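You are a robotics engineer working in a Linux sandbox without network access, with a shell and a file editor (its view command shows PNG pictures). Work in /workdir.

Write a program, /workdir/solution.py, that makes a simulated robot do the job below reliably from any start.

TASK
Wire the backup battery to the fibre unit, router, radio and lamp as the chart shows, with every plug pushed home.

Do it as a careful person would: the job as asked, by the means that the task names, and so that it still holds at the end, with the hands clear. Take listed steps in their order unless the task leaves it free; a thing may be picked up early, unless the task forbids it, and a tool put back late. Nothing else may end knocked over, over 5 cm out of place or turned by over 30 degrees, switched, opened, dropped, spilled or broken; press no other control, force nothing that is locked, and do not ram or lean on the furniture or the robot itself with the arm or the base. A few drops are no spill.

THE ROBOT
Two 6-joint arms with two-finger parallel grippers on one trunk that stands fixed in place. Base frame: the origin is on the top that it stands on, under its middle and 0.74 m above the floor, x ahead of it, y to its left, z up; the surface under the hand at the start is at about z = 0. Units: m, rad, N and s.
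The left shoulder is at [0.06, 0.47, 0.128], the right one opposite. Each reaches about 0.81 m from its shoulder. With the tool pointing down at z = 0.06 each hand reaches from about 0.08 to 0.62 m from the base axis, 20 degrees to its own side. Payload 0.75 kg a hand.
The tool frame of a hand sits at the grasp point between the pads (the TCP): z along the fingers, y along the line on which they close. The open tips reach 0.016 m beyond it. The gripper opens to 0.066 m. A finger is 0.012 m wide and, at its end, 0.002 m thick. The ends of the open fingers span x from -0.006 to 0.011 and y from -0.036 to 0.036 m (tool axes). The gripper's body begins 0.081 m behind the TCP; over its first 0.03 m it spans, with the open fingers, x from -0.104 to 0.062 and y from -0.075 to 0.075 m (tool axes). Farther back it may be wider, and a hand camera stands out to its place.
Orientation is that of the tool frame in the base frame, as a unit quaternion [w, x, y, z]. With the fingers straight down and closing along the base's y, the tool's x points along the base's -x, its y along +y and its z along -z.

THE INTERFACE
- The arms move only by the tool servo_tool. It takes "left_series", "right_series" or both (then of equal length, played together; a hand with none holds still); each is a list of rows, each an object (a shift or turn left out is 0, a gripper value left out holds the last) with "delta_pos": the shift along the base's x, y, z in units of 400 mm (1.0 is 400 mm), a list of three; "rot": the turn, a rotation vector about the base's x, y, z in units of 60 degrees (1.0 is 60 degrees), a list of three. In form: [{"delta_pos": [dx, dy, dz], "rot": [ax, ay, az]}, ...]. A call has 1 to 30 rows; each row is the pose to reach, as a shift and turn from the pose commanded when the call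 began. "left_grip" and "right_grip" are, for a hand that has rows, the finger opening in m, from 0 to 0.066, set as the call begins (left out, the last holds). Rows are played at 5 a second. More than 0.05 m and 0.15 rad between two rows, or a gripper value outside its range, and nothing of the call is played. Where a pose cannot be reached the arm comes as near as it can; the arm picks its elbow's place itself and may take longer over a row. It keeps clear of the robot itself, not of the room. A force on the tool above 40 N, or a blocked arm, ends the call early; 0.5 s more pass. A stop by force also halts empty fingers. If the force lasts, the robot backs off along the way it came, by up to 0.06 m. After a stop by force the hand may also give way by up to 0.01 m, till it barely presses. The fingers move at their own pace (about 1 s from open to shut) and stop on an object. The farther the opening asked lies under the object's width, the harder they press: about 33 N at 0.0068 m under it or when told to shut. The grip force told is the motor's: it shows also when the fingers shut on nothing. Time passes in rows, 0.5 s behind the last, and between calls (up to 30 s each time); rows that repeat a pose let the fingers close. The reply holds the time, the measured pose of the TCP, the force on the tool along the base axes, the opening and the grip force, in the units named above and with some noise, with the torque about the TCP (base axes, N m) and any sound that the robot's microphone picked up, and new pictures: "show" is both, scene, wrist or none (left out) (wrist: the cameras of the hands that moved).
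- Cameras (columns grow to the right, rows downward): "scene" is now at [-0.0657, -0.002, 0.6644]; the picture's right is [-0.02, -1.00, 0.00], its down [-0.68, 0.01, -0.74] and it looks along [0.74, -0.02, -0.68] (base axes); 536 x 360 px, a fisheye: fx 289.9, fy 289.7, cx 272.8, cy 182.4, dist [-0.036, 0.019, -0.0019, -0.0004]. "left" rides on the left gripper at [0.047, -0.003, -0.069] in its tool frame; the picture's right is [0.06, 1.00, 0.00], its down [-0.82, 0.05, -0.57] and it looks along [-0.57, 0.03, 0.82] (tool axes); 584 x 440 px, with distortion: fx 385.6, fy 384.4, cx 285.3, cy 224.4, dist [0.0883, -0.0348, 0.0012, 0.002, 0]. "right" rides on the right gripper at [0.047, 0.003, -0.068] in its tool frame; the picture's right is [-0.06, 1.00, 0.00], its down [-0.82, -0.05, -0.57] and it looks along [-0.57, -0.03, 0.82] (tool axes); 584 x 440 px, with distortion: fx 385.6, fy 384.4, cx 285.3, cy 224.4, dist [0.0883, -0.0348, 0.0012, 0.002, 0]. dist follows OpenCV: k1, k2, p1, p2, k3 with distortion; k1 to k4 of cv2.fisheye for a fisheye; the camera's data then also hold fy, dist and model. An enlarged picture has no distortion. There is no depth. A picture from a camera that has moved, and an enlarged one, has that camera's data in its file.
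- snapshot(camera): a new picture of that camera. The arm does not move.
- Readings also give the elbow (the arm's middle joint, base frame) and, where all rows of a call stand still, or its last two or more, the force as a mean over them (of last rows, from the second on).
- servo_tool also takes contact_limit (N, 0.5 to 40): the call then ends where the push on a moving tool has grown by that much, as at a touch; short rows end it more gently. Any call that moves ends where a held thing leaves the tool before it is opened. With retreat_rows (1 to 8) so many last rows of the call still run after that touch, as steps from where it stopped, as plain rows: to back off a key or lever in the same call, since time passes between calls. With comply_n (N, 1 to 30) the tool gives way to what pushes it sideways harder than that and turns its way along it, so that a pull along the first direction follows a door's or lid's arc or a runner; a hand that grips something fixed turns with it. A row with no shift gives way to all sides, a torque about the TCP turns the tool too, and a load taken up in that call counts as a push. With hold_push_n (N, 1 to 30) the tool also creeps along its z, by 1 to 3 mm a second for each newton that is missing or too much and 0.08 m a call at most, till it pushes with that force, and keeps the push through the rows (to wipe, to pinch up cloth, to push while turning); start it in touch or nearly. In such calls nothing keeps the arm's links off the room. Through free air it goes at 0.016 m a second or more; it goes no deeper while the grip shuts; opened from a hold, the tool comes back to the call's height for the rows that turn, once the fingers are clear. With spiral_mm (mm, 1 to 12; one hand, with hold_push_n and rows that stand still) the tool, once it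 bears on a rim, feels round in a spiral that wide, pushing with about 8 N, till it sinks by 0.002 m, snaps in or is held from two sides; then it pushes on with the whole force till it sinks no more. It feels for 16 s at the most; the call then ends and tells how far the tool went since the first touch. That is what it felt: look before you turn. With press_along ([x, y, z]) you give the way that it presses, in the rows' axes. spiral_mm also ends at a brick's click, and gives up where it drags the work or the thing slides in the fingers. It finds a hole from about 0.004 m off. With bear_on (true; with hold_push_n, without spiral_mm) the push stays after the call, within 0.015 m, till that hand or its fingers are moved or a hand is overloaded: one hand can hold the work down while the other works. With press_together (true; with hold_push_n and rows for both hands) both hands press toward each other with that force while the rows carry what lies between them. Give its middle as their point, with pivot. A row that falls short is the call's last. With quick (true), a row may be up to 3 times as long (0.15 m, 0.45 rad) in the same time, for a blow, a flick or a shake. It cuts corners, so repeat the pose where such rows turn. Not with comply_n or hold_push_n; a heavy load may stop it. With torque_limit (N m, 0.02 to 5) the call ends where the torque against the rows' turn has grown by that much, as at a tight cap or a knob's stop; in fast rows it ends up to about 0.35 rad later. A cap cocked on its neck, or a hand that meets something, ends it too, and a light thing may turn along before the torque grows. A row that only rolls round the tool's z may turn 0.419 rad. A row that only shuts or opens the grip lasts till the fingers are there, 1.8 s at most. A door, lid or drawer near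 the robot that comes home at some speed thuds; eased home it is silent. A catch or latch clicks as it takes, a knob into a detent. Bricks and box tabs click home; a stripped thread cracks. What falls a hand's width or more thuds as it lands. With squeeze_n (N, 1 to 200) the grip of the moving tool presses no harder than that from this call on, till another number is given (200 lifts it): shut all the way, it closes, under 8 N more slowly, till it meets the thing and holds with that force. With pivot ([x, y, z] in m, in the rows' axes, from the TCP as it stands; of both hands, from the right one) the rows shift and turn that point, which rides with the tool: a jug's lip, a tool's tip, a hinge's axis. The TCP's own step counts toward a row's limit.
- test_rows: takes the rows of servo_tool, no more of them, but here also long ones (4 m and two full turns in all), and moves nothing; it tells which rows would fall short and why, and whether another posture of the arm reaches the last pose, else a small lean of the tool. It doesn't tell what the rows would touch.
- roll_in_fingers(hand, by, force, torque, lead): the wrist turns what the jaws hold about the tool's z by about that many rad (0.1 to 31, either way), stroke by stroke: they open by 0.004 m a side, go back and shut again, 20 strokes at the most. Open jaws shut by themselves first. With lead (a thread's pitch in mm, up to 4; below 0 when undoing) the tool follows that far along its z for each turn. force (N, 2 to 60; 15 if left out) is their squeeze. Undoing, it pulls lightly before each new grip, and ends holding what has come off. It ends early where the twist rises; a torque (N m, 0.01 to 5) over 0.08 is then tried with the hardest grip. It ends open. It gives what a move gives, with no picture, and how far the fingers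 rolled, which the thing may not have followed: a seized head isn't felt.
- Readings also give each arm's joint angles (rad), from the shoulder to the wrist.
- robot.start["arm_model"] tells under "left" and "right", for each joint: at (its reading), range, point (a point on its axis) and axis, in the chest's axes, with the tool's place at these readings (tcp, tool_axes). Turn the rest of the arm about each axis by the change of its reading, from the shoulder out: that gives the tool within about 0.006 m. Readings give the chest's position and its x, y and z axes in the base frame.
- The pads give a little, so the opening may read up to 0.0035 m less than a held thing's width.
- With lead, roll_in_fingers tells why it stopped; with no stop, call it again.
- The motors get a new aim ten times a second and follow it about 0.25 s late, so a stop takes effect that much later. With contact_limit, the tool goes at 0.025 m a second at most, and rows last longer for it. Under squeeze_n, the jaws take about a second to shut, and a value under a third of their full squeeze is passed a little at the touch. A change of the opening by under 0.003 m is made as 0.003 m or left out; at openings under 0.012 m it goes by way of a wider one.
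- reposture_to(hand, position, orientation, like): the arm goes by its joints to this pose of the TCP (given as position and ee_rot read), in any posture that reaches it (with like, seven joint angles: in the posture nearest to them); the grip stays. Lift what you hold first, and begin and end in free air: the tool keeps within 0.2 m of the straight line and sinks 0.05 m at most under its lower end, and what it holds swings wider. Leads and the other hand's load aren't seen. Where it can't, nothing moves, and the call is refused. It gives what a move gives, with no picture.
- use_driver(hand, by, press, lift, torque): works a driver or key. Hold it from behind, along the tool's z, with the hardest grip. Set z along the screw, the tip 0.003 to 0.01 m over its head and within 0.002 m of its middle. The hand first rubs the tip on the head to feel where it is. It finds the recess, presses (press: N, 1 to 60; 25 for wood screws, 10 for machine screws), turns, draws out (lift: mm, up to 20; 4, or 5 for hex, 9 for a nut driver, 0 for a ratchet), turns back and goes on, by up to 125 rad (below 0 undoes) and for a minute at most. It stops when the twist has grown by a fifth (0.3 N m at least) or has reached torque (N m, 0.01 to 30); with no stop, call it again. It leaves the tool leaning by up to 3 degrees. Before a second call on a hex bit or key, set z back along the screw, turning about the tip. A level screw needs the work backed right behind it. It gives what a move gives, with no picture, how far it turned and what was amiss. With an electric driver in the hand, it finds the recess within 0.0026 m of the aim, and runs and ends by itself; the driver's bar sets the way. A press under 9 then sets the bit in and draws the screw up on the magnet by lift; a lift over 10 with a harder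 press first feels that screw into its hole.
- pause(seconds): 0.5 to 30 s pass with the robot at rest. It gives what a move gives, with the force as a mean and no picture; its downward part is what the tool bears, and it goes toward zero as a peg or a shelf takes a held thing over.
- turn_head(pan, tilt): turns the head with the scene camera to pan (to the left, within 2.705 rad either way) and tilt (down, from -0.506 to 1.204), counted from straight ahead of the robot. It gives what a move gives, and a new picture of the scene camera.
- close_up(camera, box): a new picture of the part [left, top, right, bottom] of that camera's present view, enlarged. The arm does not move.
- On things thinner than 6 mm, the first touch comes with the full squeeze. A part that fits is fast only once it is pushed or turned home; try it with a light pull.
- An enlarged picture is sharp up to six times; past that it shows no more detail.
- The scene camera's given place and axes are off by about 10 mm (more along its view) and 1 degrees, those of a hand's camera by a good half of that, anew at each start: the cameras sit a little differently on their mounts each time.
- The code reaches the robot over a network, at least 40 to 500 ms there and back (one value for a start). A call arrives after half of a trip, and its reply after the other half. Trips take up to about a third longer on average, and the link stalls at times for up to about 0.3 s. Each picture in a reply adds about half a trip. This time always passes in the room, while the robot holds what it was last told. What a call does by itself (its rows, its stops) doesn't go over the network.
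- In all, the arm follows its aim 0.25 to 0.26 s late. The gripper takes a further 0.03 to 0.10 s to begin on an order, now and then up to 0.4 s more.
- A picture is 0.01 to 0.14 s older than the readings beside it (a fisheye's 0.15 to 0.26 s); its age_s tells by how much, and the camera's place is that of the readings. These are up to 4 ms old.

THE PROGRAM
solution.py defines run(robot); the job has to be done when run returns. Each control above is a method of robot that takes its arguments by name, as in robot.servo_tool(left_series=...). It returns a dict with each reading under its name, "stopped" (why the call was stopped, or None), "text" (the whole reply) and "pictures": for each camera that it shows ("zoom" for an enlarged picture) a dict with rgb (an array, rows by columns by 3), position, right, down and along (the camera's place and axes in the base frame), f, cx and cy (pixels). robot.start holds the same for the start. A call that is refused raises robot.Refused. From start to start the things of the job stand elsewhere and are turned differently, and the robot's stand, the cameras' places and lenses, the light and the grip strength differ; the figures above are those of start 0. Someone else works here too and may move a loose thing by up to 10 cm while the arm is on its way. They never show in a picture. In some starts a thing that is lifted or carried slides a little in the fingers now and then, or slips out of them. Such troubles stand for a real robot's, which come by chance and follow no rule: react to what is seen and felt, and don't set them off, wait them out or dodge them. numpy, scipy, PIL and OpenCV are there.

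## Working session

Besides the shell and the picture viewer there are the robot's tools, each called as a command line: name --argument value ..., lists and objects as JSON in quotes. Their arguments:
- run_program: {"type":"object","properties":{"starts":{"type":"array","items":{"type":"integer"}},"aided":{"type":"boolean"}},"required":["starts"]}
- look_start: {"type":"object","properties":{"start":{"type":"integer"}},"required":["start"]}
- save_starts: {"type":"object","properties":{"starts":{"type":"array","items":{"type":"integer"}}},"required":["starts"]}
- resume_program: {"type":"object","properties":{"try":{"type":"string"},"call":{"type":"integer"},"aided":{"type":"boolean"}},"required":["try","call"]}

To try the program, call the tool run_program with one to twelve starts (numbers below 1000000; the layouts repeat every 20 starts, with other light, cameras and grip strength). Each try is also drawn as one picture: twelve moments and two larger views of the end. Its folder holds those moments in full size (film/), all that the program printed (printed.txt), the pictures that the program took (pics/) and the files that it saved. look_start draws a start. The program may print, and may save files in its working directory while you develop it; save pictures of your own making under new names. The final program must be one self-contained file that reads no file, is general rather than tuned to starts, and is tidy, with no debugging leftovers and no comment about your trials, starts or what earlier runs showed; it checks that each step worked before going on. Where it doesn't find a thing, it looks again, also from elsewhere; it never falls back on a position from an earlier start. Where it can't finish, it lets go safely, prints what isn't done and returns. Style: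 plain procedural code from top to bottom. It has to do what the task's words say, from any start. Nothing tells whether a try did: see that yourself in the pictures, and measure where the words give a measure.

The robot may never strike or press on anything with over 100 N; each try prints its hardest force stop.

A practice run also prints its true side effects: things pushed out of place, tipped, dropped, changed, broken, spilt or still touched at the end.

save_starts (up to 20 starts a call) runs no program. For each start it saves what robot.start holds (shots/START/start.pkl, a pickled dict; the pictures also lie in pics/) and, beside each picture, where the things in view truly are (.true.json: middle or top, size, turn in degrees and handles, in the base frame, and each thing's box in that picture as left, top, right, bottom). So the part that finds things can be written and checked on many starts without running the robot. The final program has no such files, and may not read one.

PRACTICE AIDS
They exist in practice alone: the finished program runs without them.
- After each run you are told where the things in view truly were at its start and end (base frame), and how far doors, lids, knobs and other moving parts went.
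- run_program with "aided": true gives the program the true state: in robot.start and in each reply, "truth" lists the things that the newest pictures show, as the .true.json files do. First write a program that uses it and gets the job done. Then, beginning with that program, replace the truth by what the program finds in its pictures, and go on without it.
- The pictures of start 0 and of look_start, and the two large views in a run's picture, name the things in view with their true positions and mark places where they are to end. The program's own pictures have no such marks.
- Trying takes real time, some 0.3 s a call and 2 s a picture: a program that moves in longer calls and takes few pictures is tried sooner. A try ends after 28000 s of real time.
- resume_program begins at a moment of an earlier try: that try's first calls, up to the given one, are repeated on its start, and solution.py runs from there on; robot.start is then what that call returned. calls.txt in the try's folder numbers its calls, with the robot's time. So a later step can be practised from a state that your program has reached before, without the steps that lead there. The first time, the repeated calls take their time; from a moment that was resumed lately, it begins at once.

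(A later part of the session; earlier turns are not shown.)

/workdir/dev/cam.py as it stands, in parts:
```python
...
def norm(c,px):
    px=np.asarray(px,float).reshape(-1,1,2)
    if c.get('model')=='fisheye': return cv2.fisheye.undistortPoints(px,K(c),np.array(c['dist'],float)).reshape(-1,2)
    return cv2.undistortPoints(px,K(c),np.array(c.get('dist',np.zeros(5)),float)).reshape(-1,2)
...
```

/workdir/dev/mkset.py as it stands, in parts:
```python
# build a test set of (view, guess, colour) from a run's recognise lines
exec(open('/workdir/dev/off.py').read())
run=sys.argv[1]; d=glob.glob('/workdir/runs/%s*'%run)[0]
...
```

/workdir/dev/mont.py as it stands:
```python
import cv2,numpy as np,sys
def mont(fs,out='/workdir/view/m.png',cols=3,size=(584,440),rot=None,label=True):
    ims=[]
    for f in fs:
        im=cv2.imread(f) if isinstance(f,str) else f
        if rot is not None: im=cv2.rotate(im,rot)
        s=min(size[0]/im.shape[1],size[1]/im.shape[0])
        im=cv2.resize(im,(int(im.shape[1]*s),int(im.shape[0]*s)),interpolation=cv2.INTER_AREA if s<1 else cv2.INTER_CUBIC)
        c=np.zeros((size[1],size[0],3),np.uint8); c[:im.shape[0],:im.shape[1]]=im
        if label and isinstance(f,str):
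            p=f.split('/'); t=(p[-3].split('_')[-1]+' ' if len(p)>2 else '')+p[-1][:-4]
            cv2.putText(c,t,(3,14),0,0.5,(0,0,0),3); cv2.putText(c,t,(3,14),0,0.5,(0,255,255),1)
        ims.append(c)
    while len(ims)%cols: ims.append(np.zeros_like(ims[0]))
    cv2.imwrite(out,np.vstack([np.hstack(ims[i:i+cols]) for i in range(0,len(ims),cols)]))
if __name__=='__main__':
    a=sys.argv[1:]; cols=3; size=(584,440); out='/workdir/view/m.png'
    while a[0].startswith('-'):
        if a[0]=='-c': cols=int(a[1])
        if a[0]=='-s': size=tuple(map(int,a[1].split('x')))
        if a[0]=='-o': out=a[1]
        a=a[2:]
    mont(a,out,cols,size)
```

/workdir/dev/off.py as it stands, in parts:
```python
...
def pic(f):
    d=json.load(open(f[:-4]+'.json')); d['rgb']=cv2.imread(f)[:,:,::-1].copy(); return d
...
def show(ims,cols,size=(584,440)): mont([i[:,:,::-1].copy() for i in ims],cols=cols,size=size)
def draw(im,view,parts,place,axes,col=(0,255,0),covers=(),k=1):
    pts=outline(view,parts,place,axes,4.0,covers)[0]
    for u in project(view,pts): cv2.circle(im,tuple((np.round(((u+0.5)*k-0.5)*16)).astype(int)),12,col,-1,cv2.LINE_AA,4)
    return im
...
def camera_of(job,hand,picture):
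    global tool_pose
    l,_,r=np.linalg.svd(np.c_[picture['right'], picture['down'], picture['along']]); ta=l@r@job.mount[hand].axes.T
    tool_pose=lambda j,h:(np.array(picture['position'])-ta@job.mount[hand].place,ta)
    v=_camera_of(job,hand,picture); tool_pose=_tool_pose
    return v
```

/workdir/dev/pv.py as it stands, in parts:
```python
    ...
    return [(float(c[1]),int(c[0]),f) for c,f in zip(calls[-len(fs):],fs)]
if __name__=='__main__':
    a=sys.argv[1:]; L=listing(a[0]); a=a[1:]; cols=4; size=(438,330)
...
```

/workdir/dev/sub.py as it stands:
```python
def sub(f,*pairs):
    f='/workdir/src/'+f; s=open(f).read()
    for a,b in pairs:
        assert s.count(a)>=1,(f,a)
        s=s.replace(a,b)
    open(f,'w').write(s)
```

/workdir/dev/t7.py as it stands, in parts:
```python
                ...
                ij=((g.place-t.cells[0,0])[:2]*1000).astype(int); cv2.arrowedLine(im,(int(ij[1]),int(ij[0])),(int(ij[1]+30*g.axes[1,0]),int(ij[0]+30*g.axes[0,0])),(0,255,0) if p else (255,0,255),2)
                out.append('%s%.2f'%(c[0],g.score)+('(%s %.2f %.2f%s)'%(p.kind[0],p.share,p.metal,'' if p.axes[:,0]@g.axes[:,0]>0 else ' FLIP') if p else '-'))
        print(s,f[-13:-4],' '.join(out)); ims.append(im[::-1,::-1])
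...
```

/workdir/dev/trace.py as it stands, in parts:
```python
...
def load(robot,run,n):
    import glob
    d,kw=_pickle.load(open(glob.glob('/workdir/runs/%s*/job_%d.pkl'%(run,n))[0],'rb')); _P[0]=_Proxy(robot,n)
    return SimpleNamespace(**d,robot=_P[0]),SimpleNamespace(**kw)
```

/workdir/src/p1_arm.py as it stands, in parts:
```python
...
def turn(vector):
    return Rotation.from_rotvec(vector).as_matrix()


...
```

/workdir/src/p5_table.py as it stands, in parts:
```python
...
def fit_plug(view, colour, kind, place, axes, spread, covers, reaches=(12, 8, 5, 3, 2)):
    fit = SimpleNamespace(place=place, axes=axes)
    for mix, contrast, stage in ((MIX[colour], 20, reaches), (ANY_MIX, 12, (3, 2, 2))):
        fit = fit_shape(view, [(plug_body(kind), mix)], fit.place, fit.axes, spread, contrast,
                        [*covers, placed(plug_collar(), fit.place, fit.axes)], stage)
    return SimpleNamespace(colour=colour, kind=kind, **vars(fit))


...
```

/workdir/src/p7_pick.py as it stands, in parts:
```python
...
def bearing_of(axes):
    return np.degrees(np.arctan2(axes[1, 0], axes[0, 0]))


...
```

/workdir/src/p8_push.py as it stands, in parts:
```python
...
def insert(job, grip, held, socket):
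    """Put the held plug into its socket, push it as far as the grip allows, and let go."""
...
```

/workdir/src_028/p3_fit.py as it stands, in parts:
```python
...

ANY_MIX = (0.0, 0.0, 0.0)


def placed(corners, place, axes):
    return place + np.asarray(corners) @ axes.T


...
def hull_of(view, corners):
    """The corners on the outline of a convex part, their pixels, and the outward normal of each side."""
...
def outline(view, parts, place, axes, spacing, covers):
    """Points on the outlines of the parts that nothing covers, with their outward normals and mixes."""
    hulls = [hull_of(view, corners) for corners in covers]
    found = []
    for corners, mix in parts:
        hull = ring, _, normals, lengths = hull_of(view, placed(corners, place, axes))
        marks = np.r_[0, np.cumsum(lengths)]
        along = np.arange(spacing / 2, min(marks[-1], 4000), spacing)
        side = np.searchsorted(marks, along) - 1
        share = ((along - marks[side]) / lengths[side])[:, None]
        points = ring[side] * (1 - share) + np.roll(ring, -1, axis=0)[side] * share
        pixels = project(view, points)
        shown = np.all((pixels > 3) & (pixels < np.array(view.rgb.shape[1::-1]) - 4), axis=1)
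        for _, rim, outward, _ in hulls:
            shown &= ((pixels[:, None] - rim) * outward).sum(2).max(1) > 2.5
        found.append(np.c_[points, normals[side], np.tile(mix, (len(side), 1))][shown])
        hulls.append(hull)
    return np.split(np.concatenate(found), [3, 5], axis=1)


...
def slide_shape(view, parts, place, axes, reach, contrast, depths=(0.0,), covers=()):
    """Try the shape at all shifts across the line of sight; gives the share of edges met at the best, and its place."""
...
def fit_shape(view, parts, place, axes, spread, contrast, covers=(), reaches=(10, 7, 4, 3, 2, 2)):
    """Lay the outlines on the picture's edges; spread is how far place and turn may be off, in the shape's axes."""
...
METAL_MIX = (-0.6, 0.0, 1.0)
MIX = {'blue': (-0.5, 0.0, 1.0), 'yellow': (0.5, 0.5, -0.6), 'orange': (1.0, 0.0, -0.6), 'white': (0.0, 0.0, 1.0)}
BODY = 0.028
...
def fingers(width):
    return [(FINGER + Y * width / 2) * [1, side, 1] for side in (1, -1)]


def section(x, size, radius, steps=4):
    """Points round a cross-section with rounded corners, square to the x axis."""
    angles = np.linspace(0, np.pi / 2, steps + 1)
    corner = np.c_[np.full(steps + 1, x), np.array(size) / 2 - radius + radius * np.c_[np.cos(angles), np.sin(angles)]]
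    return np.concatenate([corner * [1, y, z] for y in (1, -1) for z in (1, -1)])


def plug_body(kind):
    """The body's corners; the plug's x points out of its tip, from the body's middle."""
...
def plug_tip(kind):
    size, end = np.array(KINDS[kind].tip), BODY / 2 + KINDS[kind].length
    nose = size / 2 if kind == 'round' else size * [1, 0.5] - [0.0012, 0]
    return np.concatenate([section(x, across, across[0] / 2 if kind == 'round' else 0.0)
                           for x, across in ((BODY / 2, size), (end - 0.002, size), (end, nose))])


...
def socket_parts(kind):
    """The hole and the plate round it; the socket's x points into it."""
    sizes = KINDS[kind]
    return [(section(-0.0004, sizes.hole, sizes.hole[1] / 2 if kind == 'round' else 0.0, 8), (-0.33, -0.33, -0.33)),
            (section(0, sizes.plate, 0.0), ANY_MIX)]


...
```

```bash
cd /workdir && cat > dev/t22.py <<'E'
exec(open('/workdir/dev/off.py').read())
import time
job,cases=pickle.load(open('/workdir/dev/set_031_start1.pkl','rb'))
sel=[]
for c in cases:
    if c['guess'].score<1.3: continue
    v=camera_of(job,c['hand'],pic(c['f'])); c['cam']=v.place
    if any(s['colour']==c['colour'] and np.linalg.norm(s['cam']-c['cam'])<0.008 and np.linalg.norm(s['guess'].place-c['guess'].place)<0.004 for s in sel): continue
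    sel.append(c)
print(len(sel))
pickle.dump((job,sel),open('/workdir/dev/set_a.pkl','wb'))
E
python3 dev/t22.py
cat > dev/t23.py <<'E'
exec(open('/workdir/dev/off.py').read())
import time
TILTS = (0 * X, 0.6 * X, -0.6 * X, np.pi / 2 * X, 0.35 * Y, -0.35 * Y)
def plug_collar():
    return np.r_[section(-BODY / 2, (0.008, 0.008), 0.004), section(-BODY / 2 - 0.012, (0.008, 0.008), 0.004)]
def cone(): return np.r_[section(-BODY / 2, (0.0072, 0.0072), 0.0036), section(-BODY / 2 - 0.011, (0.0055, 0.0055), 0.00275)]
def rate(view,plug,covers):
    covers=[*covers, placed(plug_body(plug.kind), plug.place, plug.axes)]
    plug.metal=slide_shape(view, [(plug_tip(plug.kind), METAL_MIX)], plug.place, plug.axes, 0.0005, 25, covers=covers)[0]
    plug.collar=slide_shape(view, [(cone(), MIX[plug.colour])], plug.place, plug.axes, 0.0005, 25, covers=covers)[0]
    plug.score=plug.share+0.4*plug.metal+0.3*plug.collar
    return plug
def match(view,guess,colour,kinds,reach,covers,log):
    span = np.linalg.norm(guess.place - view.place); fits=[]
    for tilt in TILTS:
        for kind in kinds:
            if kind=='round' and tilt[0]: continue
            axes=guess.axes@turn(tilt)
            _, place = slide_shape(view, [(plug_body(kind), MIX[colour])], guess.place, axes, reach, 40, np.linspace(-0.09, 0.09, 5) * span, covers)
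            plug = fit_plug(view, colour, kind, place, axes, [0.05 * span] * 3 + [0.03 if kind=='round' else 0.15, 0.1, 0.1], covers)
            back = SimpleNamespace(**{**vars(plug),'axes':plug.axes*[-1,-1,1]})
            for p in (plug,back): p.tilt=tilt; fits.append(rate(view,p,covers))
    return fits
def angles(p):
    return np.degrees([np.arctan2(p.axes[2,1],p.axes[2,2]),np.arcsin(p.axes[2,0])]).round(),round(bearing_of(p.axes))
if __name__=='__main__':
  job,sel=pickle.load(open('/workdir/dev/set_a.pkl','rb'))
  a,b=int(sys.argv[1]),int(sys.argv[2]); ims=[]
  for i,c in list(enumerate(sel))[a:b]:
    v=camera_of(job,c['hand'],pic(c['f'])); covers=[placed(k,*v.tool) for k in fingers(c['opening'])]
    kinds={'white':['flat','small'],'orange':['flat','round']}.get(c['colour'],['round'])
    t0=time.time(); fits=sorted(match(v,c['guess'],c['colour'],kinds,0.007,covers,None),key=lambda p:-p.score)
    p=fits[0]; o=[f for f in fits if f.kind!=p.kind][:1]
    print(i,c['t'],c['colour'],'g%.2f'%c['guess'].score,p.kind,'%.2f %.2f %.2f'%(p.share,p.metal,p.collar),*angles(p),p.place,'from',p.tilt,'| other',['%.2f %.2f'%(f.share,f.metal) for f in o],'cam z %.2f'%v.place[2],'%.1fs'%(time.time()-t0))
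    im=v.rgb.copy(); draw(im,v,[(plug_body(p.kind),ANY_MIX),(cone(),ANY_MIX),(plug_tip(p.kind),ANY_MIX)],p.place,p.axes); cv2.putText(im,str(i),(5,30),0,1,(0,255,255),2); ims.append(im)
  show(ims,6,(292,220))
E
python3 dev/t23.py 0 48
```

```text
92
0 90.3 orange g1.45 round 0.98 0.81 0.86 [-0.  1.] 108 [0.362 0.173 0.008] from [0. 0. 0.] | other ['0.95 0.57'] cam z 0.31 0.5s
1 99.4 orange g1.49 round 0.92 0.91 0.92 [-2. -2.] 109 [0.368 0.167 0.008] from [0. 0. 0.] | other ['0.89 0.50'] cam z 0.13 0.5s
2 101.3 orange g1.49 round 0.91 0.92 0.87 [-2.  0.] 108 [0.368 0.169 0.008] from [0.   0.35 0.  ] | other ['0.82 0.59'] cam z 0.10 0.5s
3 129.8 white g1.60 small 0.99 1.00 0.89 [ 2. -1.] 79 [0.513 0.419 0.006] from [0. 0. 0.] | other ['0.99 0.01'] cam z 0.32 0.7s
4 137.7 white g1.60 flat 0.88 0.00 0.98 [-2. 11.] 80 [0.517 0.419 0.007] from [-0.   -0.35 -0.  ] | other ['0.88 0.00'] cam z 0.14 0.7s
5 139.6 white g1.60 flat 0.89 0.00 1.00 [-1.  0.] 79 [0.518 0.421 0.007] from [0. 0. 0.] | other ['0.89 0.00'] cam z 0.10 0.7s
6 167.5 yellow g1.60 round 0.94 0.65 0.86 [0. 3.] -92 [ 0.354 -0.136  0.007] from [0. 0. 0.] | other [] cam z 0.32 0.2s
7 176.1 yellow g1.58 round 0.96 0.70 0.91 [0. 1.] -92 [ 0.354 -0.134  0.006] from [0.   0.35 0.  ] | other [] cam z 0.14 0.2s
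8 178.0 yellow g1.58 round 0.95 0.68 0.88 [0. 1.] -92 [ 0.354 -0.134  0.006] from [0. 0. 0.] | other [] cam z 0.10 0.2s
9 207.4 blue g1.59 round 0.94 0.74 0.94 [0. 4.] -97 [ 0.394 -0.115  0.008] from [-0.   -0.35 -0.  ] | other [] cam z 0.32 0.2s
10 216.3 blue g1.57 round 0.92 0.56 0.89 [1. 3.] -97 [ 0.394 -0.112  0.007] from [-0.   -0.35 -0.  ] | other [] cam z 0.14 0.2s
11 230.1 blue g1.57 round 0.93 0.63 0.93 [-0.  2.] -97 [ 0.394 -0.112  0.006] from [-0.   -0.35 -0.  ] | other [] cam z 0.14 0.2s
12 232.3 blue g1.57 round 0.94 0.59 0.93 [0. 2.] -97 [ 0.393 -0.112  0.006] from [0. 0. 0.] | other [] cam z 0.11 0.2s
13 264.9 orange g1.59 flat 0.95 1.00 0.87 [-8.  5.] -102 [ 0.48   0.041 -0.002] from [0. 0. 0.] | other ['0.57 0.59'] cam z 0.31 0.6s
14 270.1 orange g1.60 flat 0.96 1.00 0.86 [ 1. -1.] -102 [0.485 0.041 0.008] from [0.   0.35 0.  ] | other ['0.50 0.20'] cam z 0.10 0.6s
15 272.1 orange g1.60 flat 0.95 1.00 0.85 [ 0. -1.] -102 [0.485 0.041 0.007] from [0. 0. 0.] | other ['0.53 0.15'] cam z 0.09 0.5s
16 326.0 white g1.58 small 0.62 0.09 0.87 [35. 14.] -60 [ 0.444 -0.02   0.031] from [0.6 0.  0. ] | other ['0.62 0.06'] cam z 0.32 0.8s
17 341.4 white g1.59 flat 0.93 0.99 0.89 [-37. -13.] -64 [ 0.446 -0.032 -0.009] from [-0.6 -0.  -0. ] | other ['0.93 0.00'] cam z 0.32 0.7s
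18 377.0 white g1.60 flat 0.99 0.00 0.87 [-0.  0.] 89 [0.423 0.46  0.008] from [0. 0. 0.] | other ['0.99 0.00'] cam z 0.32 0.7s
19 387.3 white g1.58 small 0.89 0.99 0.97 [-1. -0.] 89 [0.425 0.458 0.007] from [0. 0. 0.] | other ['0.87 0.11'] cam z 0.14 0.7s
20 389.4 white g1.58 small 0.88 0.91 0.99 [-0. -0.] 89 [0.425 0.459 0.007] from [0.   0.35 0.  ] | other ['0.88 0.05'] cam z 0.10 0.7s
21 420.8 white g1.57 small 0.95 1.00 0.86 [94.  4.] -156 [0.472 0.106 0.016] from [1.571 0.    0.   ] | other ['0.95 0.09'] cam z 0.31 0.6s
22 421.1 white g1.59 flat 0.98 0.87 0.83 [-0. -1.] -57 [ 0.465 -0.06   0.006] from [0. 0. 0.] | other ['0.98 0.24'] cam z 0.31 0.7s
23 425.1 white g1.59 small 0.98 0.52 0.89 [87.  0.] -156 [0.467 0.105 0.008] from [1.571 0.    0.   ] | other ['0.98 0.08'] cam z 0.31 0.6s
24 438.1 white g1.59 flat 0.95 1.00 0.90 [-4. -1.] -55 [ 0.475 -0.068  0.002] from [0. 0. 0.] | other ['0.95 0.02'] cam z 0.31 0.7s
25 464.6 white g1.58 flat 0.92 0.92 0.90 [-11.  -6.] -54 [ 0.474 -0.064  0.   ] from [0.   0.35 0.  ] | other ['0.91 0.71'] cam z 0.15 0.7s
26 466.7 white g1.58 flat 0.94 0.99 0.87 [-1.  4.] -55 [ 0.475 -0.065  0.005] from [0.   0.35 0.  ] | other ['0.94 0.07'] cam z 0.11 0.7s
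27 505.4 white g1.60 flat 0.99 1.00 0.88 [-21.  -0.] -129 [0.406 0.092 0.009] from [-0.6 -0.  -0. ] | other ['0.99 0.18'] cam z 0.31 0.7s
28 510.8 white g1.60 flat 0.71 0.50 0.86 [33.  0.] -128 [0.411 0.088 0.011] from [0.6 0.  0. ] | other ['0.80 0.38'] cam z 0.12 0.6s
29 529.3 white g1.60 small 0.73 0.87 0.07 [-95.  15.] 50 [0.405 0.077 0.034] from [1.571 0.    0.   ] | other ['0.73 0.41'] cam z 0.12 0.6s
30 556.2 white g1.60 flat 0.99 1.00 0.85 [-21.  -1.] -126 [0.408 0.09  0.009] from [-0.6 -0.  -0. ] | other ['0.99 0.17'] cam z 0.32 0.7s
31 579.6 white g1.59 flat 0.57 0.64 0.16 [ 2. 43.] 54 [0.407 0.077 0.008] from [0.   0.35 0.  ] | other ['0.70 0.22'] cam z 0.12 0.7s
32 581.1 white g1.59 small 0.67 0.16 0.37 [-64. -20.] -125 [0.407 0.077 0.008] from [-0.6 -0.  -0. ] | other ['0.67 0.12'] cam z 0.12 0.6s
33 609.3 white g1.59 flat 0.94 1.00 0.88 [-39.   5.] -123 [0.44  0.086 0.011] from [-0.6 -0.  -0. ] | other ['0.94 0.07'] cam z 0.31 0.6s
34 609.6 white g1.59 small 0.94 0.39 0.84 [87. -4.] -152 [0.53  0.126 0.014] from [1.571 0.    0.   ] | other ['0.94 0.06'] cam z 0.31 0.6s
35 613.4 white g1.59 flat 0.85 0.81 0.94 [-17.  -2.] -123 [0.435 0.087 0.011] from [-0.6 -0.  -0. ] | other ['0.85 0.23'] cam z 0.32 0.6s
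36 613.8 white g1.59 small 0.99 0.45 0.89 [87.  0.] -152 [0.526 0.126 0.007] from [1.571 0.    0.   ] | other ['0.99 0.04'] cam z 0.32 0.6s
37 627.6 white g1.41 flat 0.84 1.00 0.00 [-1. -6.] -125 [ 0.445  0.086 -0.011] from [0. 0. 0.] | other ['0.89 0.00'] cam z 0.32 0.6s
38 647.4 white g1.59 flat 0.72 0.21 1.00 [62.  2.] -123 [0.444 0.085 0.024] from [0.6 0.  0. ] | other ['0.72 0.77'] cam z 0.12 0.6s
39 687.5 yellow g1.59 round 1.00 0.75 0.85 [ 2. -3.] 114 [ 0.407 -0.003  0.005] from [0.   0.35 0.  ] | other [] cam z 0.31 0.1s
40 692.8 yellow g1.57 round 0.98 0.00 0.85 [-3. -1.] 115 [ 0.405 -0.     0.003] from [-0.   -0.35 -0.  ] | other [] cam z 0.12 0.1s
41 694.7 yellow g1.57 round 0.99 0.00 0.84 [ 6. -2.] 115 [0.406 0.    0.004] from [0. 0. 0.] | other [] cam z 0.08 0.1s
42 816.0 blue g1.57 round 0.94 0.64 0.93 [2. 1.] 83 [0.427 0.032 0.008] from [0.   0.35 0.  ] | other [] cam z 0.31 0.2s
43 828.2 blue g1.56 round 0.99 0.83 0.38 [-1.  3.] -95 [0.434 0.025 0.005] from [0.   0.35 0.  ] | other [] cam z 0.14 0.1s
44 830.5 blue g1.56 round 0.99 0.65 0.00 [1. 2.] -95 [0.434 0.026 0.004] from [0. 0. 0.] | other [] cam z 0.09 0.1s
45 882.6 blue g1.60 round 0.95 0.74 0.97 [ 1. 10.] -91 [ 0.428 -0.419  0.014] from [-0.   -0.35 -0.  ] | other [] cam z 0.33 0.2s
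46 892.0 blue g1.60 round 0.94 0.68 0.94 [-3.  1.] -92 [ 0.43  -0.416  0.007] from [0. 0. 0.] | other [] cam z 0.16 0.2s
47 894.3 blue g1.60 round 0.95 0.65 0.84 [-2.  0.] -92 [ 0.43  -0.415  0.007] from [0.   0.35 0.  ] | other [] cam z 0.12 0.2s
```

View /workdir/view/m.png

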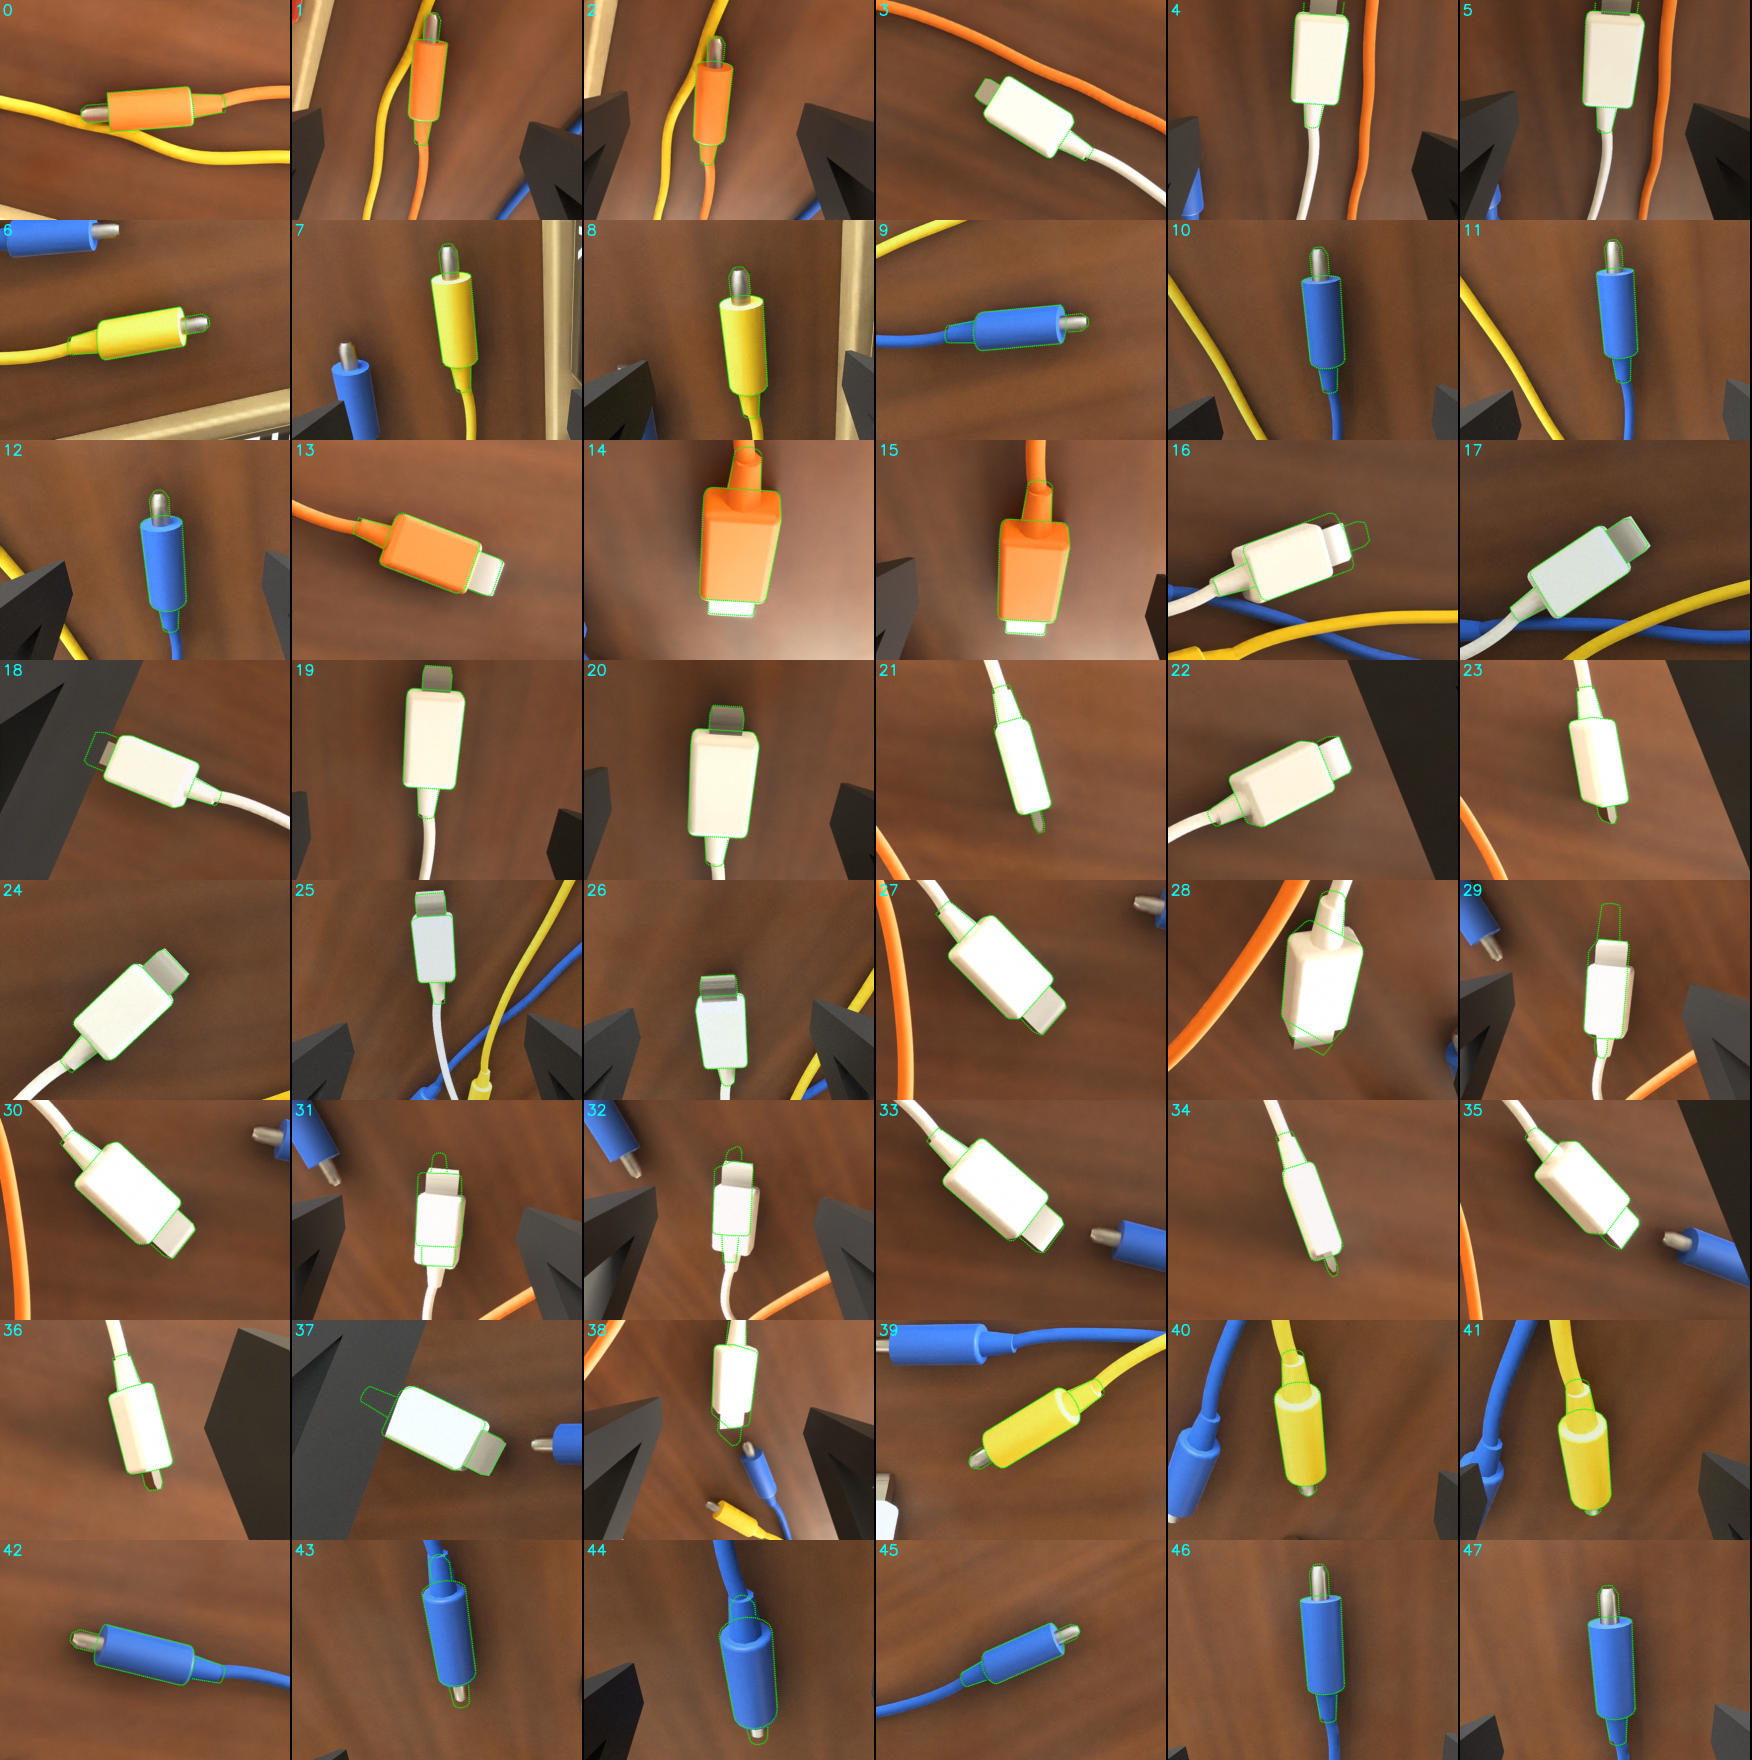

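```bash
cd /workdir && cat dev/sub.py && python3 - <<'E'
import sys; sys.path.insert(0,'/workdir/dev')
from sub import sub
sub('p3_fit.py',
('''    """Points on the outlines of the parts that nothing covers, with their outward normals and mixes."""
    hulls = [hull_of(view, corners) for corners in covers]
    found = []
    for corners, mix in parts:
        hull = ring, _, normals, lengths = hull_of(view, placed(corners, place, axes))
''','''    """Points on the outlines of the parts that nothing covers, with their outward normals and mixes."""
    hulls = [hull_of(view, placed(corners, place, axes)) for corners, _ in parts]
    covers, found = [hull_of(view, corners) for corners in covers], []
    for hull, (_, mix) in zip(hulls, parts):
        ring, _, normals, lengths = hull
'''),
('''        for _, rim, outward, _ in hulls:
''','''        for _, rim, outward, _ in covers + [other for other in hulls if other is not hull and mix is not HOLE_MIX]:
'''),
('''        hulls.append(hull)
''',''),
('''ANY_MIX = (0.0, 0.0, 0.0)
''','''ANY_MIX = (0.0, 0.0, 0.0)
HOLE_MIX = (-0.33, -0.33, -0.33)
'''),
('''0.0, 8), (-0.33, -0.33, -0.33)),''','''0.0, 8), HOLE_MIX),'''),
('''def plug_collar():
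    return np.r_[section(-BODY / 2, (0.008, 0.008), 0.004), section(-BODY / 2 - 0.012, (0.008, 0.008), 0.004)]
''','''def plug_collar(margin=0.0):
    return np.concatenate([section(-BODY / 2 - behind, (2 * radius, 2 * radius), radius)
                           for behind, radius in ((0.0, 0.0036 + margin), (0.011, 0.00275 + 2 * margin))])
'''))
sub('p5_table.py',('placed(plug_collar(), fit.place','placed(plug_collar(0.0005), fit.place'))
E
cat > dev/t23.py <<'E'
exec(open('/workdir/dev/off.py').read())
import time
TILTS = (0 * X, np.pi / 2 * X, 0.55 * X, -0.55 * X, 0.35 * Y, -0.35 * Y)
def match_plug(view, colour, kind, place, axes, reach, covers):
    parts = [(plug_body(kind), MIX[colour]), (plug_collar(), MIX[colour]), (plug_tip(kind), METAL_MIX)]
    span = np.linalg.norm(place - view.place)
    spread = [0.05 * span] * 3 + [0.03 if kind == 'round' else 0.1, 0.06, 0.1]
    _, place = slide_shape(view, parts, place, axes, reach, 40, np.linspace(-0.09, 0.09, 7) * span, covers)
    fit = fit_shape(view, parts, place, axes, spread, 20, covers, (12, 8, 5))
    plug = fit_plug(view, colour, kind, fit.place, fit.axes, spread, covers, (3, 2))
    covers = [*covers, placed(plug_body(kind), plug.place, plug.axes)]
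    plug.collar, plug.metal = (slide_shape(view, [part], plug.place, plug.axes, 0.0005, 25, covers=covers)[0] for part in parts[1:])
    plug.score = plug.share + 0.4 * plug.metal + 0.3 * plug.collar - 0.2 * min(abs(plug.axes[2, 1]), 0.4) - 0.2 * abs(plug.axes[2, 0])
    return plug
def match(view,guess,colour,kinds,reach,covers):
    fits=[]
    for tilt in TILTS+(np.pi*Z,):
        fits+=[match_plug(view,colour,kind,guess.place,guess.axes@turn(tilt),reach,covers) for kind in kinds if kind!='round' or not tilt[0]]
        if max(f.score for f in fits)>1.4: break
    return fits
def angles(p):
    return np.degrees([np.arctan2(p.axes[2,1],p.axes[2,2]),np.arcsin(p.axes[2,0])]).round(),round(bearing_of(p.axes))
if __name__=='__main__':
  job,sel=pickle.load(open('/workdir/dev/set_a.pkl','rb'))
  a,b=int(sys.argv[1]),int(sys.argv[2]); ims=[]
  for i,c in list(enumerate(sel))[a:b]:
    v=camera_of(job,c['hand'],pic(c['f'])); covers=[placed(k,*v.tool) for k in fingers(c['opening'])]
    kinds={'white':['flat','small'],'orange':['flat','round']}.get(c['colour'],['round'])
    t0=time.time(); fits=sorted(match(v,c['guess'],c['colour'],kinds,0.007,covers),key=lambda p:-p.score)
    p=fits[0]; o=[f for f in fits if f.kind!=p.kind][:1]
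    print(i,c['t'],c['colour'],p.kind,'%.2f | %.2f %.2f %.2f'%(p.score,p.share,p.metal,p.collar),*angles(p),p.place,len(fits),'| other',['%.2f %.2f %.2f'%(f.score,f.share,f.metal) for f in o],'cam z %.2f'%v.place[2],'%.1fs'%(time.time()-t0))
    im=v.rgb.copy(); draw(im,v,[(plug_body(p.kind),ANY_MIX),(plug_collar(),ANY_MIX),(plug_tip(p.kind),ANY_MIX)],p.place,p.axes); cv2.putText(im,str(i),(5,30),0,1,(0,255,255),2); ims.append(im)
  show(ims[-48:],6,(292,220))
E
python3 dev/t23.py 0 92
```

```text
def sub(f,*pairs):
    f='/workdir/src/'+f; s=open(f).read()
    for a,b in pairs:
        assert s.count(a)>=1,(f,a)
        s=s.replace(a,b)
    open(f,'w').write(s)
0 90.3 orange round 1.56 | 0.98 0.81 0.86 [-0.  1.] 108 [0.362 0.173 0.008] 2 | other ['0.64 0.61 0.25'] cam z 0.31 0.2s
1 99.4 orange round 1.55 | 0.92 0.91 0.92 [-3. -2.] 109 [0.368 0.167 0.008] 2 | other ['0.58 0.55 0.21'] cam z 0.13 0.2s
2 101.3 orange round 1.54 | 0.92 0.92 0.87 [-2.  0.] 108 [0.368 0.169 0.008] 2 | other ['0.53 0.54 0.11'] cam z 0.10 0.2s
3 129.8 white small 1.65 | 0.99 1.00 0.89 [ 2. -0.] 79 [0.513 0.419 0.006] 2 | other ['1.28 0.94 0.36'] cam z 0.32 0.2s
4 137.7 white flat 1.17 | 0.89 0.00 0.94 [ 1. -0.] 79 [0.517 0.42  0.007] 14 | other ['1.17 0.89 0.00'] cam z 0.14 1.1s
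5 139.6 white small 1.19 | 0.90 0.00 1.00 [-1.  0.] 79 [0.518 0.421 0.007] 14 | other ['1.19 0.90 0.00'] cam z 0.10 1.1s
6 167.5 yellow round 1.45 | 0.94 0.65 0.86 [0. 3.] -92 [ 0.354 -0.136  0.007] 1 | other [] cam z 0.32 0.1s
7 176.1 yellow round 1.48 | 0.95 0.69 0.87 [1. 2.] -92 [ 0.354 -0.134  0.006] 1 | other [] cam z 0.14 0.1s
8 178.0 yellow round 1.50 | 0.96 0.71 0.91 [3. 2.] -92 [ 0.354 -0.134  0.006] 1 | other [] cam z 0.10 0.1s
9 207.4 blue round 1.51 | 0.95 0.75 0.94 [-0.  5.] -97 [ 0.394 -0.115  0.008] 1 | other [] cam z 0.32 0.1s
10 216.3 blue round 1.41 | 0.92 0.59 0.89 [3. 2.] -97 [ 0.394 -0.112  0.007] 2 | other [] cam z 0.14 0.2s
11 230.1 blue round 1.46 | 0.93 0.63 0.93 [-0.  2.] -97 [ 0.394 -0.112  0.006] 1 | other [] cam z 0.14 0.1s
12 232.3 blue round 1.44 | 0.94 0.60 0.93 [2. 2.] -97 [ 0.393 -0.112  0.006] 1 | other [] cam z 0.11 0.1s
13 264.9 orange flat 1.65 | 0.99 1.00 0.90 [-2. -1.] -102 [0.479 0.042 0.005] 2 | other ['0.74 0.54 0.60'] cam z 0.31 0.2s
14 270.1 orange flat 1.61 | 0.96 1.00 0.86 [ 1. -1.] -102 [0.485 0.041 0.008] 2 | other ['0.42 0.43 0.00'] cam z 0.10 0.2s
15 272.1 orange flat 1.60 | 0.95 1.00 0.85 [ 0. -1.] -102 [0.485 0.041 0.007] 2 | other ['0.45 0.45 0.00'] cam z 0.09 0.2s
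16 326.0 white flat 1.61 | 0.99 0.98 0.83 [ 0. -6.] -66 [ 0.439 -0.026  0.007] 2 | other ['1.26 0.99 0.12'] cam z 0.32 0.2s
17 341.4 white flat 1.48 | 0.85 1.00 0.84 [-1. -7.] -64 [ 0.448 -0.036  0.007] 2 | other ['1.14 0.94 0.00'] cam z 0.32 0.2s
18 377.0 white small 1.25 | 0.99 0.00 0.88 [-0.  0.] 89 [0.423 0.46  0.008] 14 | other ['1.25 0.99 0.00'] cam z 0.32 1.2s
19 387.3 white small 1.57 | 0.89 0.99 0.97 [-1.  0.] 89 [0.425 0.458 0.007] 2 | other ['1.21 0.89 0.07'] cam z 0.14 0.2s
20 389.4 white small 1.54 | 0.88 0.91 0.99 [-0. -0.] 89 [0.425 0.459 0.007] 2 | other ['1.20 0.88 0.05'] cam z 0.10 0.2s
21 420.8 white flat 1.20 | 0.98 0.10 0.87 [86. -1.] -156 [0.472 0.106 0.006] 14 | other ['1.16 0.98 0.00'] cam z 0.31 1.5s
22 421.1 white flat 1.58 | 0.98 0.87 0.83 [-0. -1.] -57 [ 0.465 -0.06   0.006] 2 | other ['1.33 0.98 0.24'] cam z 0.31 0.2s
23 425.1 white small 1.18 | 0.88 0.41 0.87 [-50.  13.] -160 [0.467 0.107 0.016] 14 | other ['1.11 0.91 0.09'] cam z 0.31 1.6s
24 438.1 white flat 1.60 | 0.95 1.00 0.90 [-4. -1.] -55 [ 0.475 -0.068  0.002] 2 | other ['1.21 0.95 0.02'] cam z 0.31 0.2s
25 464.6 white flat 1.52 | 0.85 1.00 0.91 [-2.  1.] -55 [ 0.475 -0.066  0.005] 2 | other ['1.13 0.87 0.01'] cam z 0.15 0.2s
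26 466.7 white flat 1.58 | 0.94 0.99 0.87 [-1.  5.] -55 [ 0.475 -0.065  0.005] 2 | other ['1.21 0.94 0.08'] cam z 0.11 0.2s
27 505.4 white flat 1.42 | 0.85 0.85 0.88 [3. 7.] -128 [0.406 0.092 0.012] 2 | other ['1.16 0.89 0.17'] cam z 0.31 0.2s
28 510.8 white flat 1.18 | 0.72 0.91 0.59 [-20.   4.] -129 [ 0.403  0.071 -0.007] 14 | other ['0.89 0.71 0.00'] cam z 0.12 1.2s
29 529.3 white flat 1.46 | 0.88 1.00 0.94 [23. -6.] -129 [0.408 0.087 0.007] 2 | other ['1.12 0.82 0.19'] cam z 0.12 0.2s
30 556.2 white flat 1.40 | 0.90 0.77 0.87 [ 4. 16.] -124 [0.408 0.09  0.011] 12 | other ['1.24 0.99 0.17'] cam z 0.32 1.1s
31 579.6 white flat 1.51 | 0.92 1.00 0.91 [-27.  -0.] -126 [0.411 0.085 0.008] 2 | other ['1.17 0.71 0.46'] cam z 0.12 0.2s
32 581.1 white flat 1.43 | 0.83 1.00 0.92 [-20.   1.] -126 [0.41  0.084 0.009] 2 | other ['1.26 0.75 0.61'] cam z 0.12 0.2s
33 609.3 white flat 1.43 | 0.88 0.85 0.89 [13.  3.] -123 [0.44  0.086 0.01 ] 2 | other ['0.87 0.65 0.00'] cam z 0.31 0.2s
34 609.6 white small 1.24 | 0.93 0.39 0.84 [87. -4.] -152 [0.53  0.126 0.014] 14 | other ['1.15 0.91 0.15'] cam z 0.31 1.3s
35 613.4 white flat 1.39 | 0.85 0.81 0.94 [-17.  -2.] -123 [0.435 0.087 0.011] 14 | other ['1.16 0.86 0.23'] cam z 0.32 1.4s
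36 613.8 white small 1.35 | 0.99 0.45 0.89 [87.  1.] -152 [0.526 0.126 0.007] 14 | other ['1.19 0.99 0.04'] cam z 0.32 1.6s
37 627.6 white flat 1.16 | 0.83 1.00 0.00 [-17.   3.] -121 [0.446 0.076 0.004] 14 | other ['0.89 0.94 0.00'] cam z 0.32 1.2s
38 647.4 white flat 1.49 | 0.86 1.00 1.00 [-21.   1.] -123 [0.444 0.082 0.009] 2 | other ['1.36 0.73 0.88'] cam z 0.12 0.2s
39 687.5 yellow round 1.53 | 0.99 0.75 0.85 [ 2. -2.] 114 [ 0.407 -0.003  0.005] 1 | other [] cam z 0.31 0.1s
40 692.8 yellow round 1.23 | 0.98 0.00 0.85 [-1. -1.] 115 [ 0.405 -0.     0.003] 4 | other [] cam z 0.12 0.3s
41 694.7 yellow round 1.21 | 0.99 0.00 0.84 [ 7. -3.] 115 [0.406 0.    0.004] 4 | other [] cam z 0.08 0.3s
42 816.0 blue round 1.47 | 0.94 0.66 0.93 [1. 3.] 83 [0.427 0.032 0.009] 1 | other [] cam z 0.31 0.1s
43 828.2 blue round 1.26 | 0.89 0.78 0.24 [-0.  2.] -95 [0.434 0.025 0.005] 4 | other [] cam z 0.14 0.4s
44 830.5 blue round 1.23 | 0.99 0.00 0.82 [-1. -2.] 85 [0.434 0.026 0.004] 4 | other [] cam z 0.09 0.3s
45 882.6 blue round 1.48 | 0.94 0.74 0.92 [-4.  6.] -92 [ 0.427 -0.418  0.01 ] 1 | other [] cam z 0.33 0.1s
46 892.0 blue round 1.48 | 0.94 0.68 0.95 [-3.  1.] -92 [ 0.43  -0.416  0.007] 1 | other [] cam z 0.16 0.1s
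47 894.3 blue round 1.45 | 0.95 0.65 0.84 [-2.  0.] -92 [ 0.43  -0.415  0.007] 1 | other [] cam z 0.12 0.1s
48 925.7 blue round 1.50 | 0.99 0.64 0.89 [ 6. -0.] 153 [ 0.426 -0.182  0.007] 1 | other [] cam z 0.32 0.1s
49 930.6 blue round 1.24 | 0.98 0.00 0.87 [ 1. -1.] 154 [ 0.425 -0.179  0.006] 4 | other [] cam z 0.12 0.3s
50 932.6 blue round 1.22 | 0.98 0.00 0.87 [ 5. -2.] 154 [ 0.425 -0.178  0.006] 4 | other [] cam z 0.09 0.3s
51 984.0 yellow round 1.58 | 0.97 0.87 0.93 [-2.  1.] -86 [ 0.511 -0.43   0.005] 1 | other [] cam z 0.32 0.1s
52 992.2 yellow round 1.46 | 0.94 0.64 0.89 [-3.  1.] -85 [ 0.514 -0.427  0.007] 1 | other [] cam z 0.13 0.1s
53 994.1 yellow round 1.49 | 0.95 0.69 0.90 [-3.  1.] -85 [ 0.515 -0.426  0.007] 1 | other [] cam z 0.10 0.1s
54 1029.8 yellow round 1.62 | 1.00 0.95 0.84 [1. 1.] -169 [ 0.432 -0.357  0.008] 1 | other [] cam z 0.32 0.1s
55 1034.2 yellow round 1.24 | 0.99 0.00 0.87 [2. 1.] -169 [ 0.433 -0.355  0.009] 4 | other [] cam z 0.12 0.4s
56 1036.1 yellow round 1.19 | 1.00 0.00 0.72 [5. 1.] -169 [ 0.433 -0.354  0.009] 4 | other [] cam z 0.09 0.3s
57 1100.2 white small 1.43 | 0.99 0.66 0.88 [87.  0.] -111 [0.526 0.137 0.007] 4 | other ['1.19 0.99 0.06'] cam z 0.31 0.4s
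58 1100.6 white small 1.29 | 0.98 0.31 1.00 [ -2. -33.] -9 [0.365 0.066 0.014] 14 | other ['1.23 0.75 0.63'] cam z 0.31 1.5s
59 1104.3 white small 1.49 | 0.90 1.00 0.90 [-85.   1.] -111 [0.533 0.138 0.002] 8 | other ['1.14 0.89 0.41'] cam z 0.31 0.9s
60 1104.7 white flat 1.32 | 0.84 0.76 0.85 [-18.   4.] -1 [0.371 0.067 0.018] 14 | other ['1.26 0.99 0.22'] cam z 0.31 1.5s
61 1120.2 white flat 1.40 | 0.97 0.61 1.00 [  3. -31.] -8 [0.376 0.056 0.009] 8 | other ['1.29 0.98 0.31'] cam z 0.32 0.9s
62 1432.3 white flat 1.43 | 0.99 0.74 0.88 [ -2. -33.] -9 [0.373 0.06  0.016] 2 | other ['1.08 0.78 0.26'] cam z 0.15 0.2s
63 1444.7 orange round 1.55 | 0.95 0.87 0.88 [-2. -0.] 60 [0.485 0.447 0.008] 2 | other ['1.31 0.92 0.54'] cam z 0.32 0.2s
64 1454.3 orange round 1.24 | 0.99 0.00 0.85 [ 1. -2.] 60 [0.486 0.445 0.006] 11 | other ['0.93 0.75 0.05'] cam z 0.12 0.9s
65 1456.2 orange round 1.23 | 0.99 0.00 0.83 [ 1. -1.] 60 [0.487 0.446 0.006] 11 | other ['0.76 0.63 0.00'] cam z 0.09 0.9s
66 1563.7 white flat 1.56 | 0.97 0.88 0.86 [-3. -2.] 81 [0.414 0.089 0.005] 2 | other ['1.02 0.71 0.26'] cam z 0.31 0.2s
67 1572.6 white flat 1.51 | 0.84 0.99 0.94 [ 2. -1.] 81 [0.418 0.085 0.006] 2 | other ['1.12 0.84 0.02'] cam z 0.13 0.2s
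68 1574.7 white flat 1.16 | 0.90 0.00 0.97 [ 7. -2.] 81 [0.418 0.085 0.004] 14 | other ['1.10 0.84 0.00'] cam z 0.10 1.0s
69 1604.7 white flat 1.50 | 0.93 0.98 0.89 [30. -1.] 95 [ 0.445  0.106 -0.009] 6 | other ['1.24 0.98 0.02'] cam z 0.31 0.6s
70 1608.8 white flat 1.50 | 0.85 0.97 0.93 [0. 2.] 95 [0.442 0.105 0.006] 2 | other ['1.13 0.85 0.03'] cam z 0.32 0.2s
71 1618.8 white flat 1.65 | 0.99 1.00 0.93 [ 2. -1.] 95 [0.449 0.102 0.006] 2 | other ['1.25 0.99 0.00'] cam z 0.13 0.2s
72 1620.7 white flat 1.27 | 0.80 0.72 0.87 [-26.   1.] 95 [0.451 0.099 0.001] 14 | other ['1.18 0.93 0.00'] cam z 0.10 1.2s
73 1651.5 white flat 1.38 | 0.99 0.35 0.84 [-1.  0.] 113 [0.396 0.079 0.007] 14 | other ['1.30 0.98 0.17'] cam z 0.31 1.5s
74 1662.5 white flat 1.48 | 0.94 0.76 0.91 [-5. -4.] 114 [0.4   0.073 0.004] 2 | other ['1.21 0.94 0.08'] cam z 0.14 0.2s
75 1664.6 white small 1.16 | 0.90 0.00 1.00 [3. 8.] 112 [0.4   0.074 0.006] 14 | other ['1.16 0.90 0.00'] cam z 0.10 1.2s
76 1693.1 white flat 1.54 | 0.99 0.72 0.89 [-2. -0.] 150 [0.42  0.086 0.006] 2 | other ['1.28 0.99 0.07'] cam z 0.31 0.2s
77 1702.4 white flat 1.48 | 0.84 0.89 0.98 [1. 2.] 149 [0.422 0.081 0.007] 2 | other ['1.13 0.84 0.04'] cam z 0.14 0.2s
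78 1704.3 white flat 1.15 | 0.90 0.00 0.92 [-2.  7.] 150 [0.423 0.082 0.006] 14 | other ['1.15 0.91 0.00'] cam z 0.11 1.2s
79 1741.9 white flat 1.58 | 0.99 0.76 0.96 [-0.  1.] 127 [0.401 0.072 0.007] 2 | other ['1.29 0.99 0.03'] cam z 0.14 0.2s
80 1763.1 white flat 1.45 | 0.83 0.86 0.93 [-0. -0.] 128 [0.402 0.072 0.007] 2 | other ['1.14 0.83 0.08'] cam z 0.10 0.2s
81 1822.7 white flat 1.62 | 0.99 0.90 0.92 [-3. -0.] 153 [0.434 0.083 0.006] 2 | other ['1.28 0.99 0.04'] cam z 0.31 0.2s
82 1823.0 white small 1.37 | 0.97 0.55 0.90 [87. -0.] -102 [0.529 0.142 0.009] 14 | other ['1.19 0.87 0.47'] cam z 0.31 1.5s
83 1838.1 white flat 1.48 | 0.97 0.66 0.86 [-1. -3.] 154 [0.441 0.073 0.004] 2 | other ['1.38 0.97 0.41'] cam z 0.32 0.2s
84 1851.3 white flat 1.19 | 0.98 0.09 0.84 [87.  0.] -102 [0.524 0.142 0.008] 14 | other ['1.15 0.98 0.00'] cam z 0.31 1.5s
85 1851.6 white flat 1.49 | 0.99 0.54 0.94 [0. 0.] 154 [0.429 0.082 0.005] 14 | other ['1.38 0.99 0.27'] cam z 0.31 1.6s
86 1860.9 white flat 1.48 | 0.83 0.96 0.91 [1. 4.] 153 [0.436 0.079 0.007] 2 | other ['1.10 0.84 0.01'] cam z 0.14 0.2s
87 1863.0 white flat 1.45 | 0.88 0.77 0.94 [-1.  9.] 154 [0.438 0.08  0.006] 2 | other ['1.18 0.93 0.05'] cam z 0.10 0.2s
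88 1890.8 white small 1.29 | 0.91 0.57 0.79 [93. -1.] -9 [0.409 0.163 0.008] 14 | other ['1.25 0.91 0.48'] cam z 0.32 1.5s
89 1891.1 white flat 1.17 | 0.93 0.33 0.66 [102.   1.] -107 [0.528 0.141 0.002] 14 | other ['1.12 0.77 0.46'] cam z 0.32 1.5s
90 1894.9 white small 1.28 | 0.90 0.51 0.86 [88. -1.] -9 [0.414 0.164 0.009] 14 | other ['1.26 0.90 0.47'] cam z 0.31 1.5s
91 1961.4 white small 1.30 | 0.91 0.61 0.79 [93. -1.] -9 [0.409 0.163 0.009] 14 | other ['1.25 0.91 0.46'] cam z 0.31 1.5s
```

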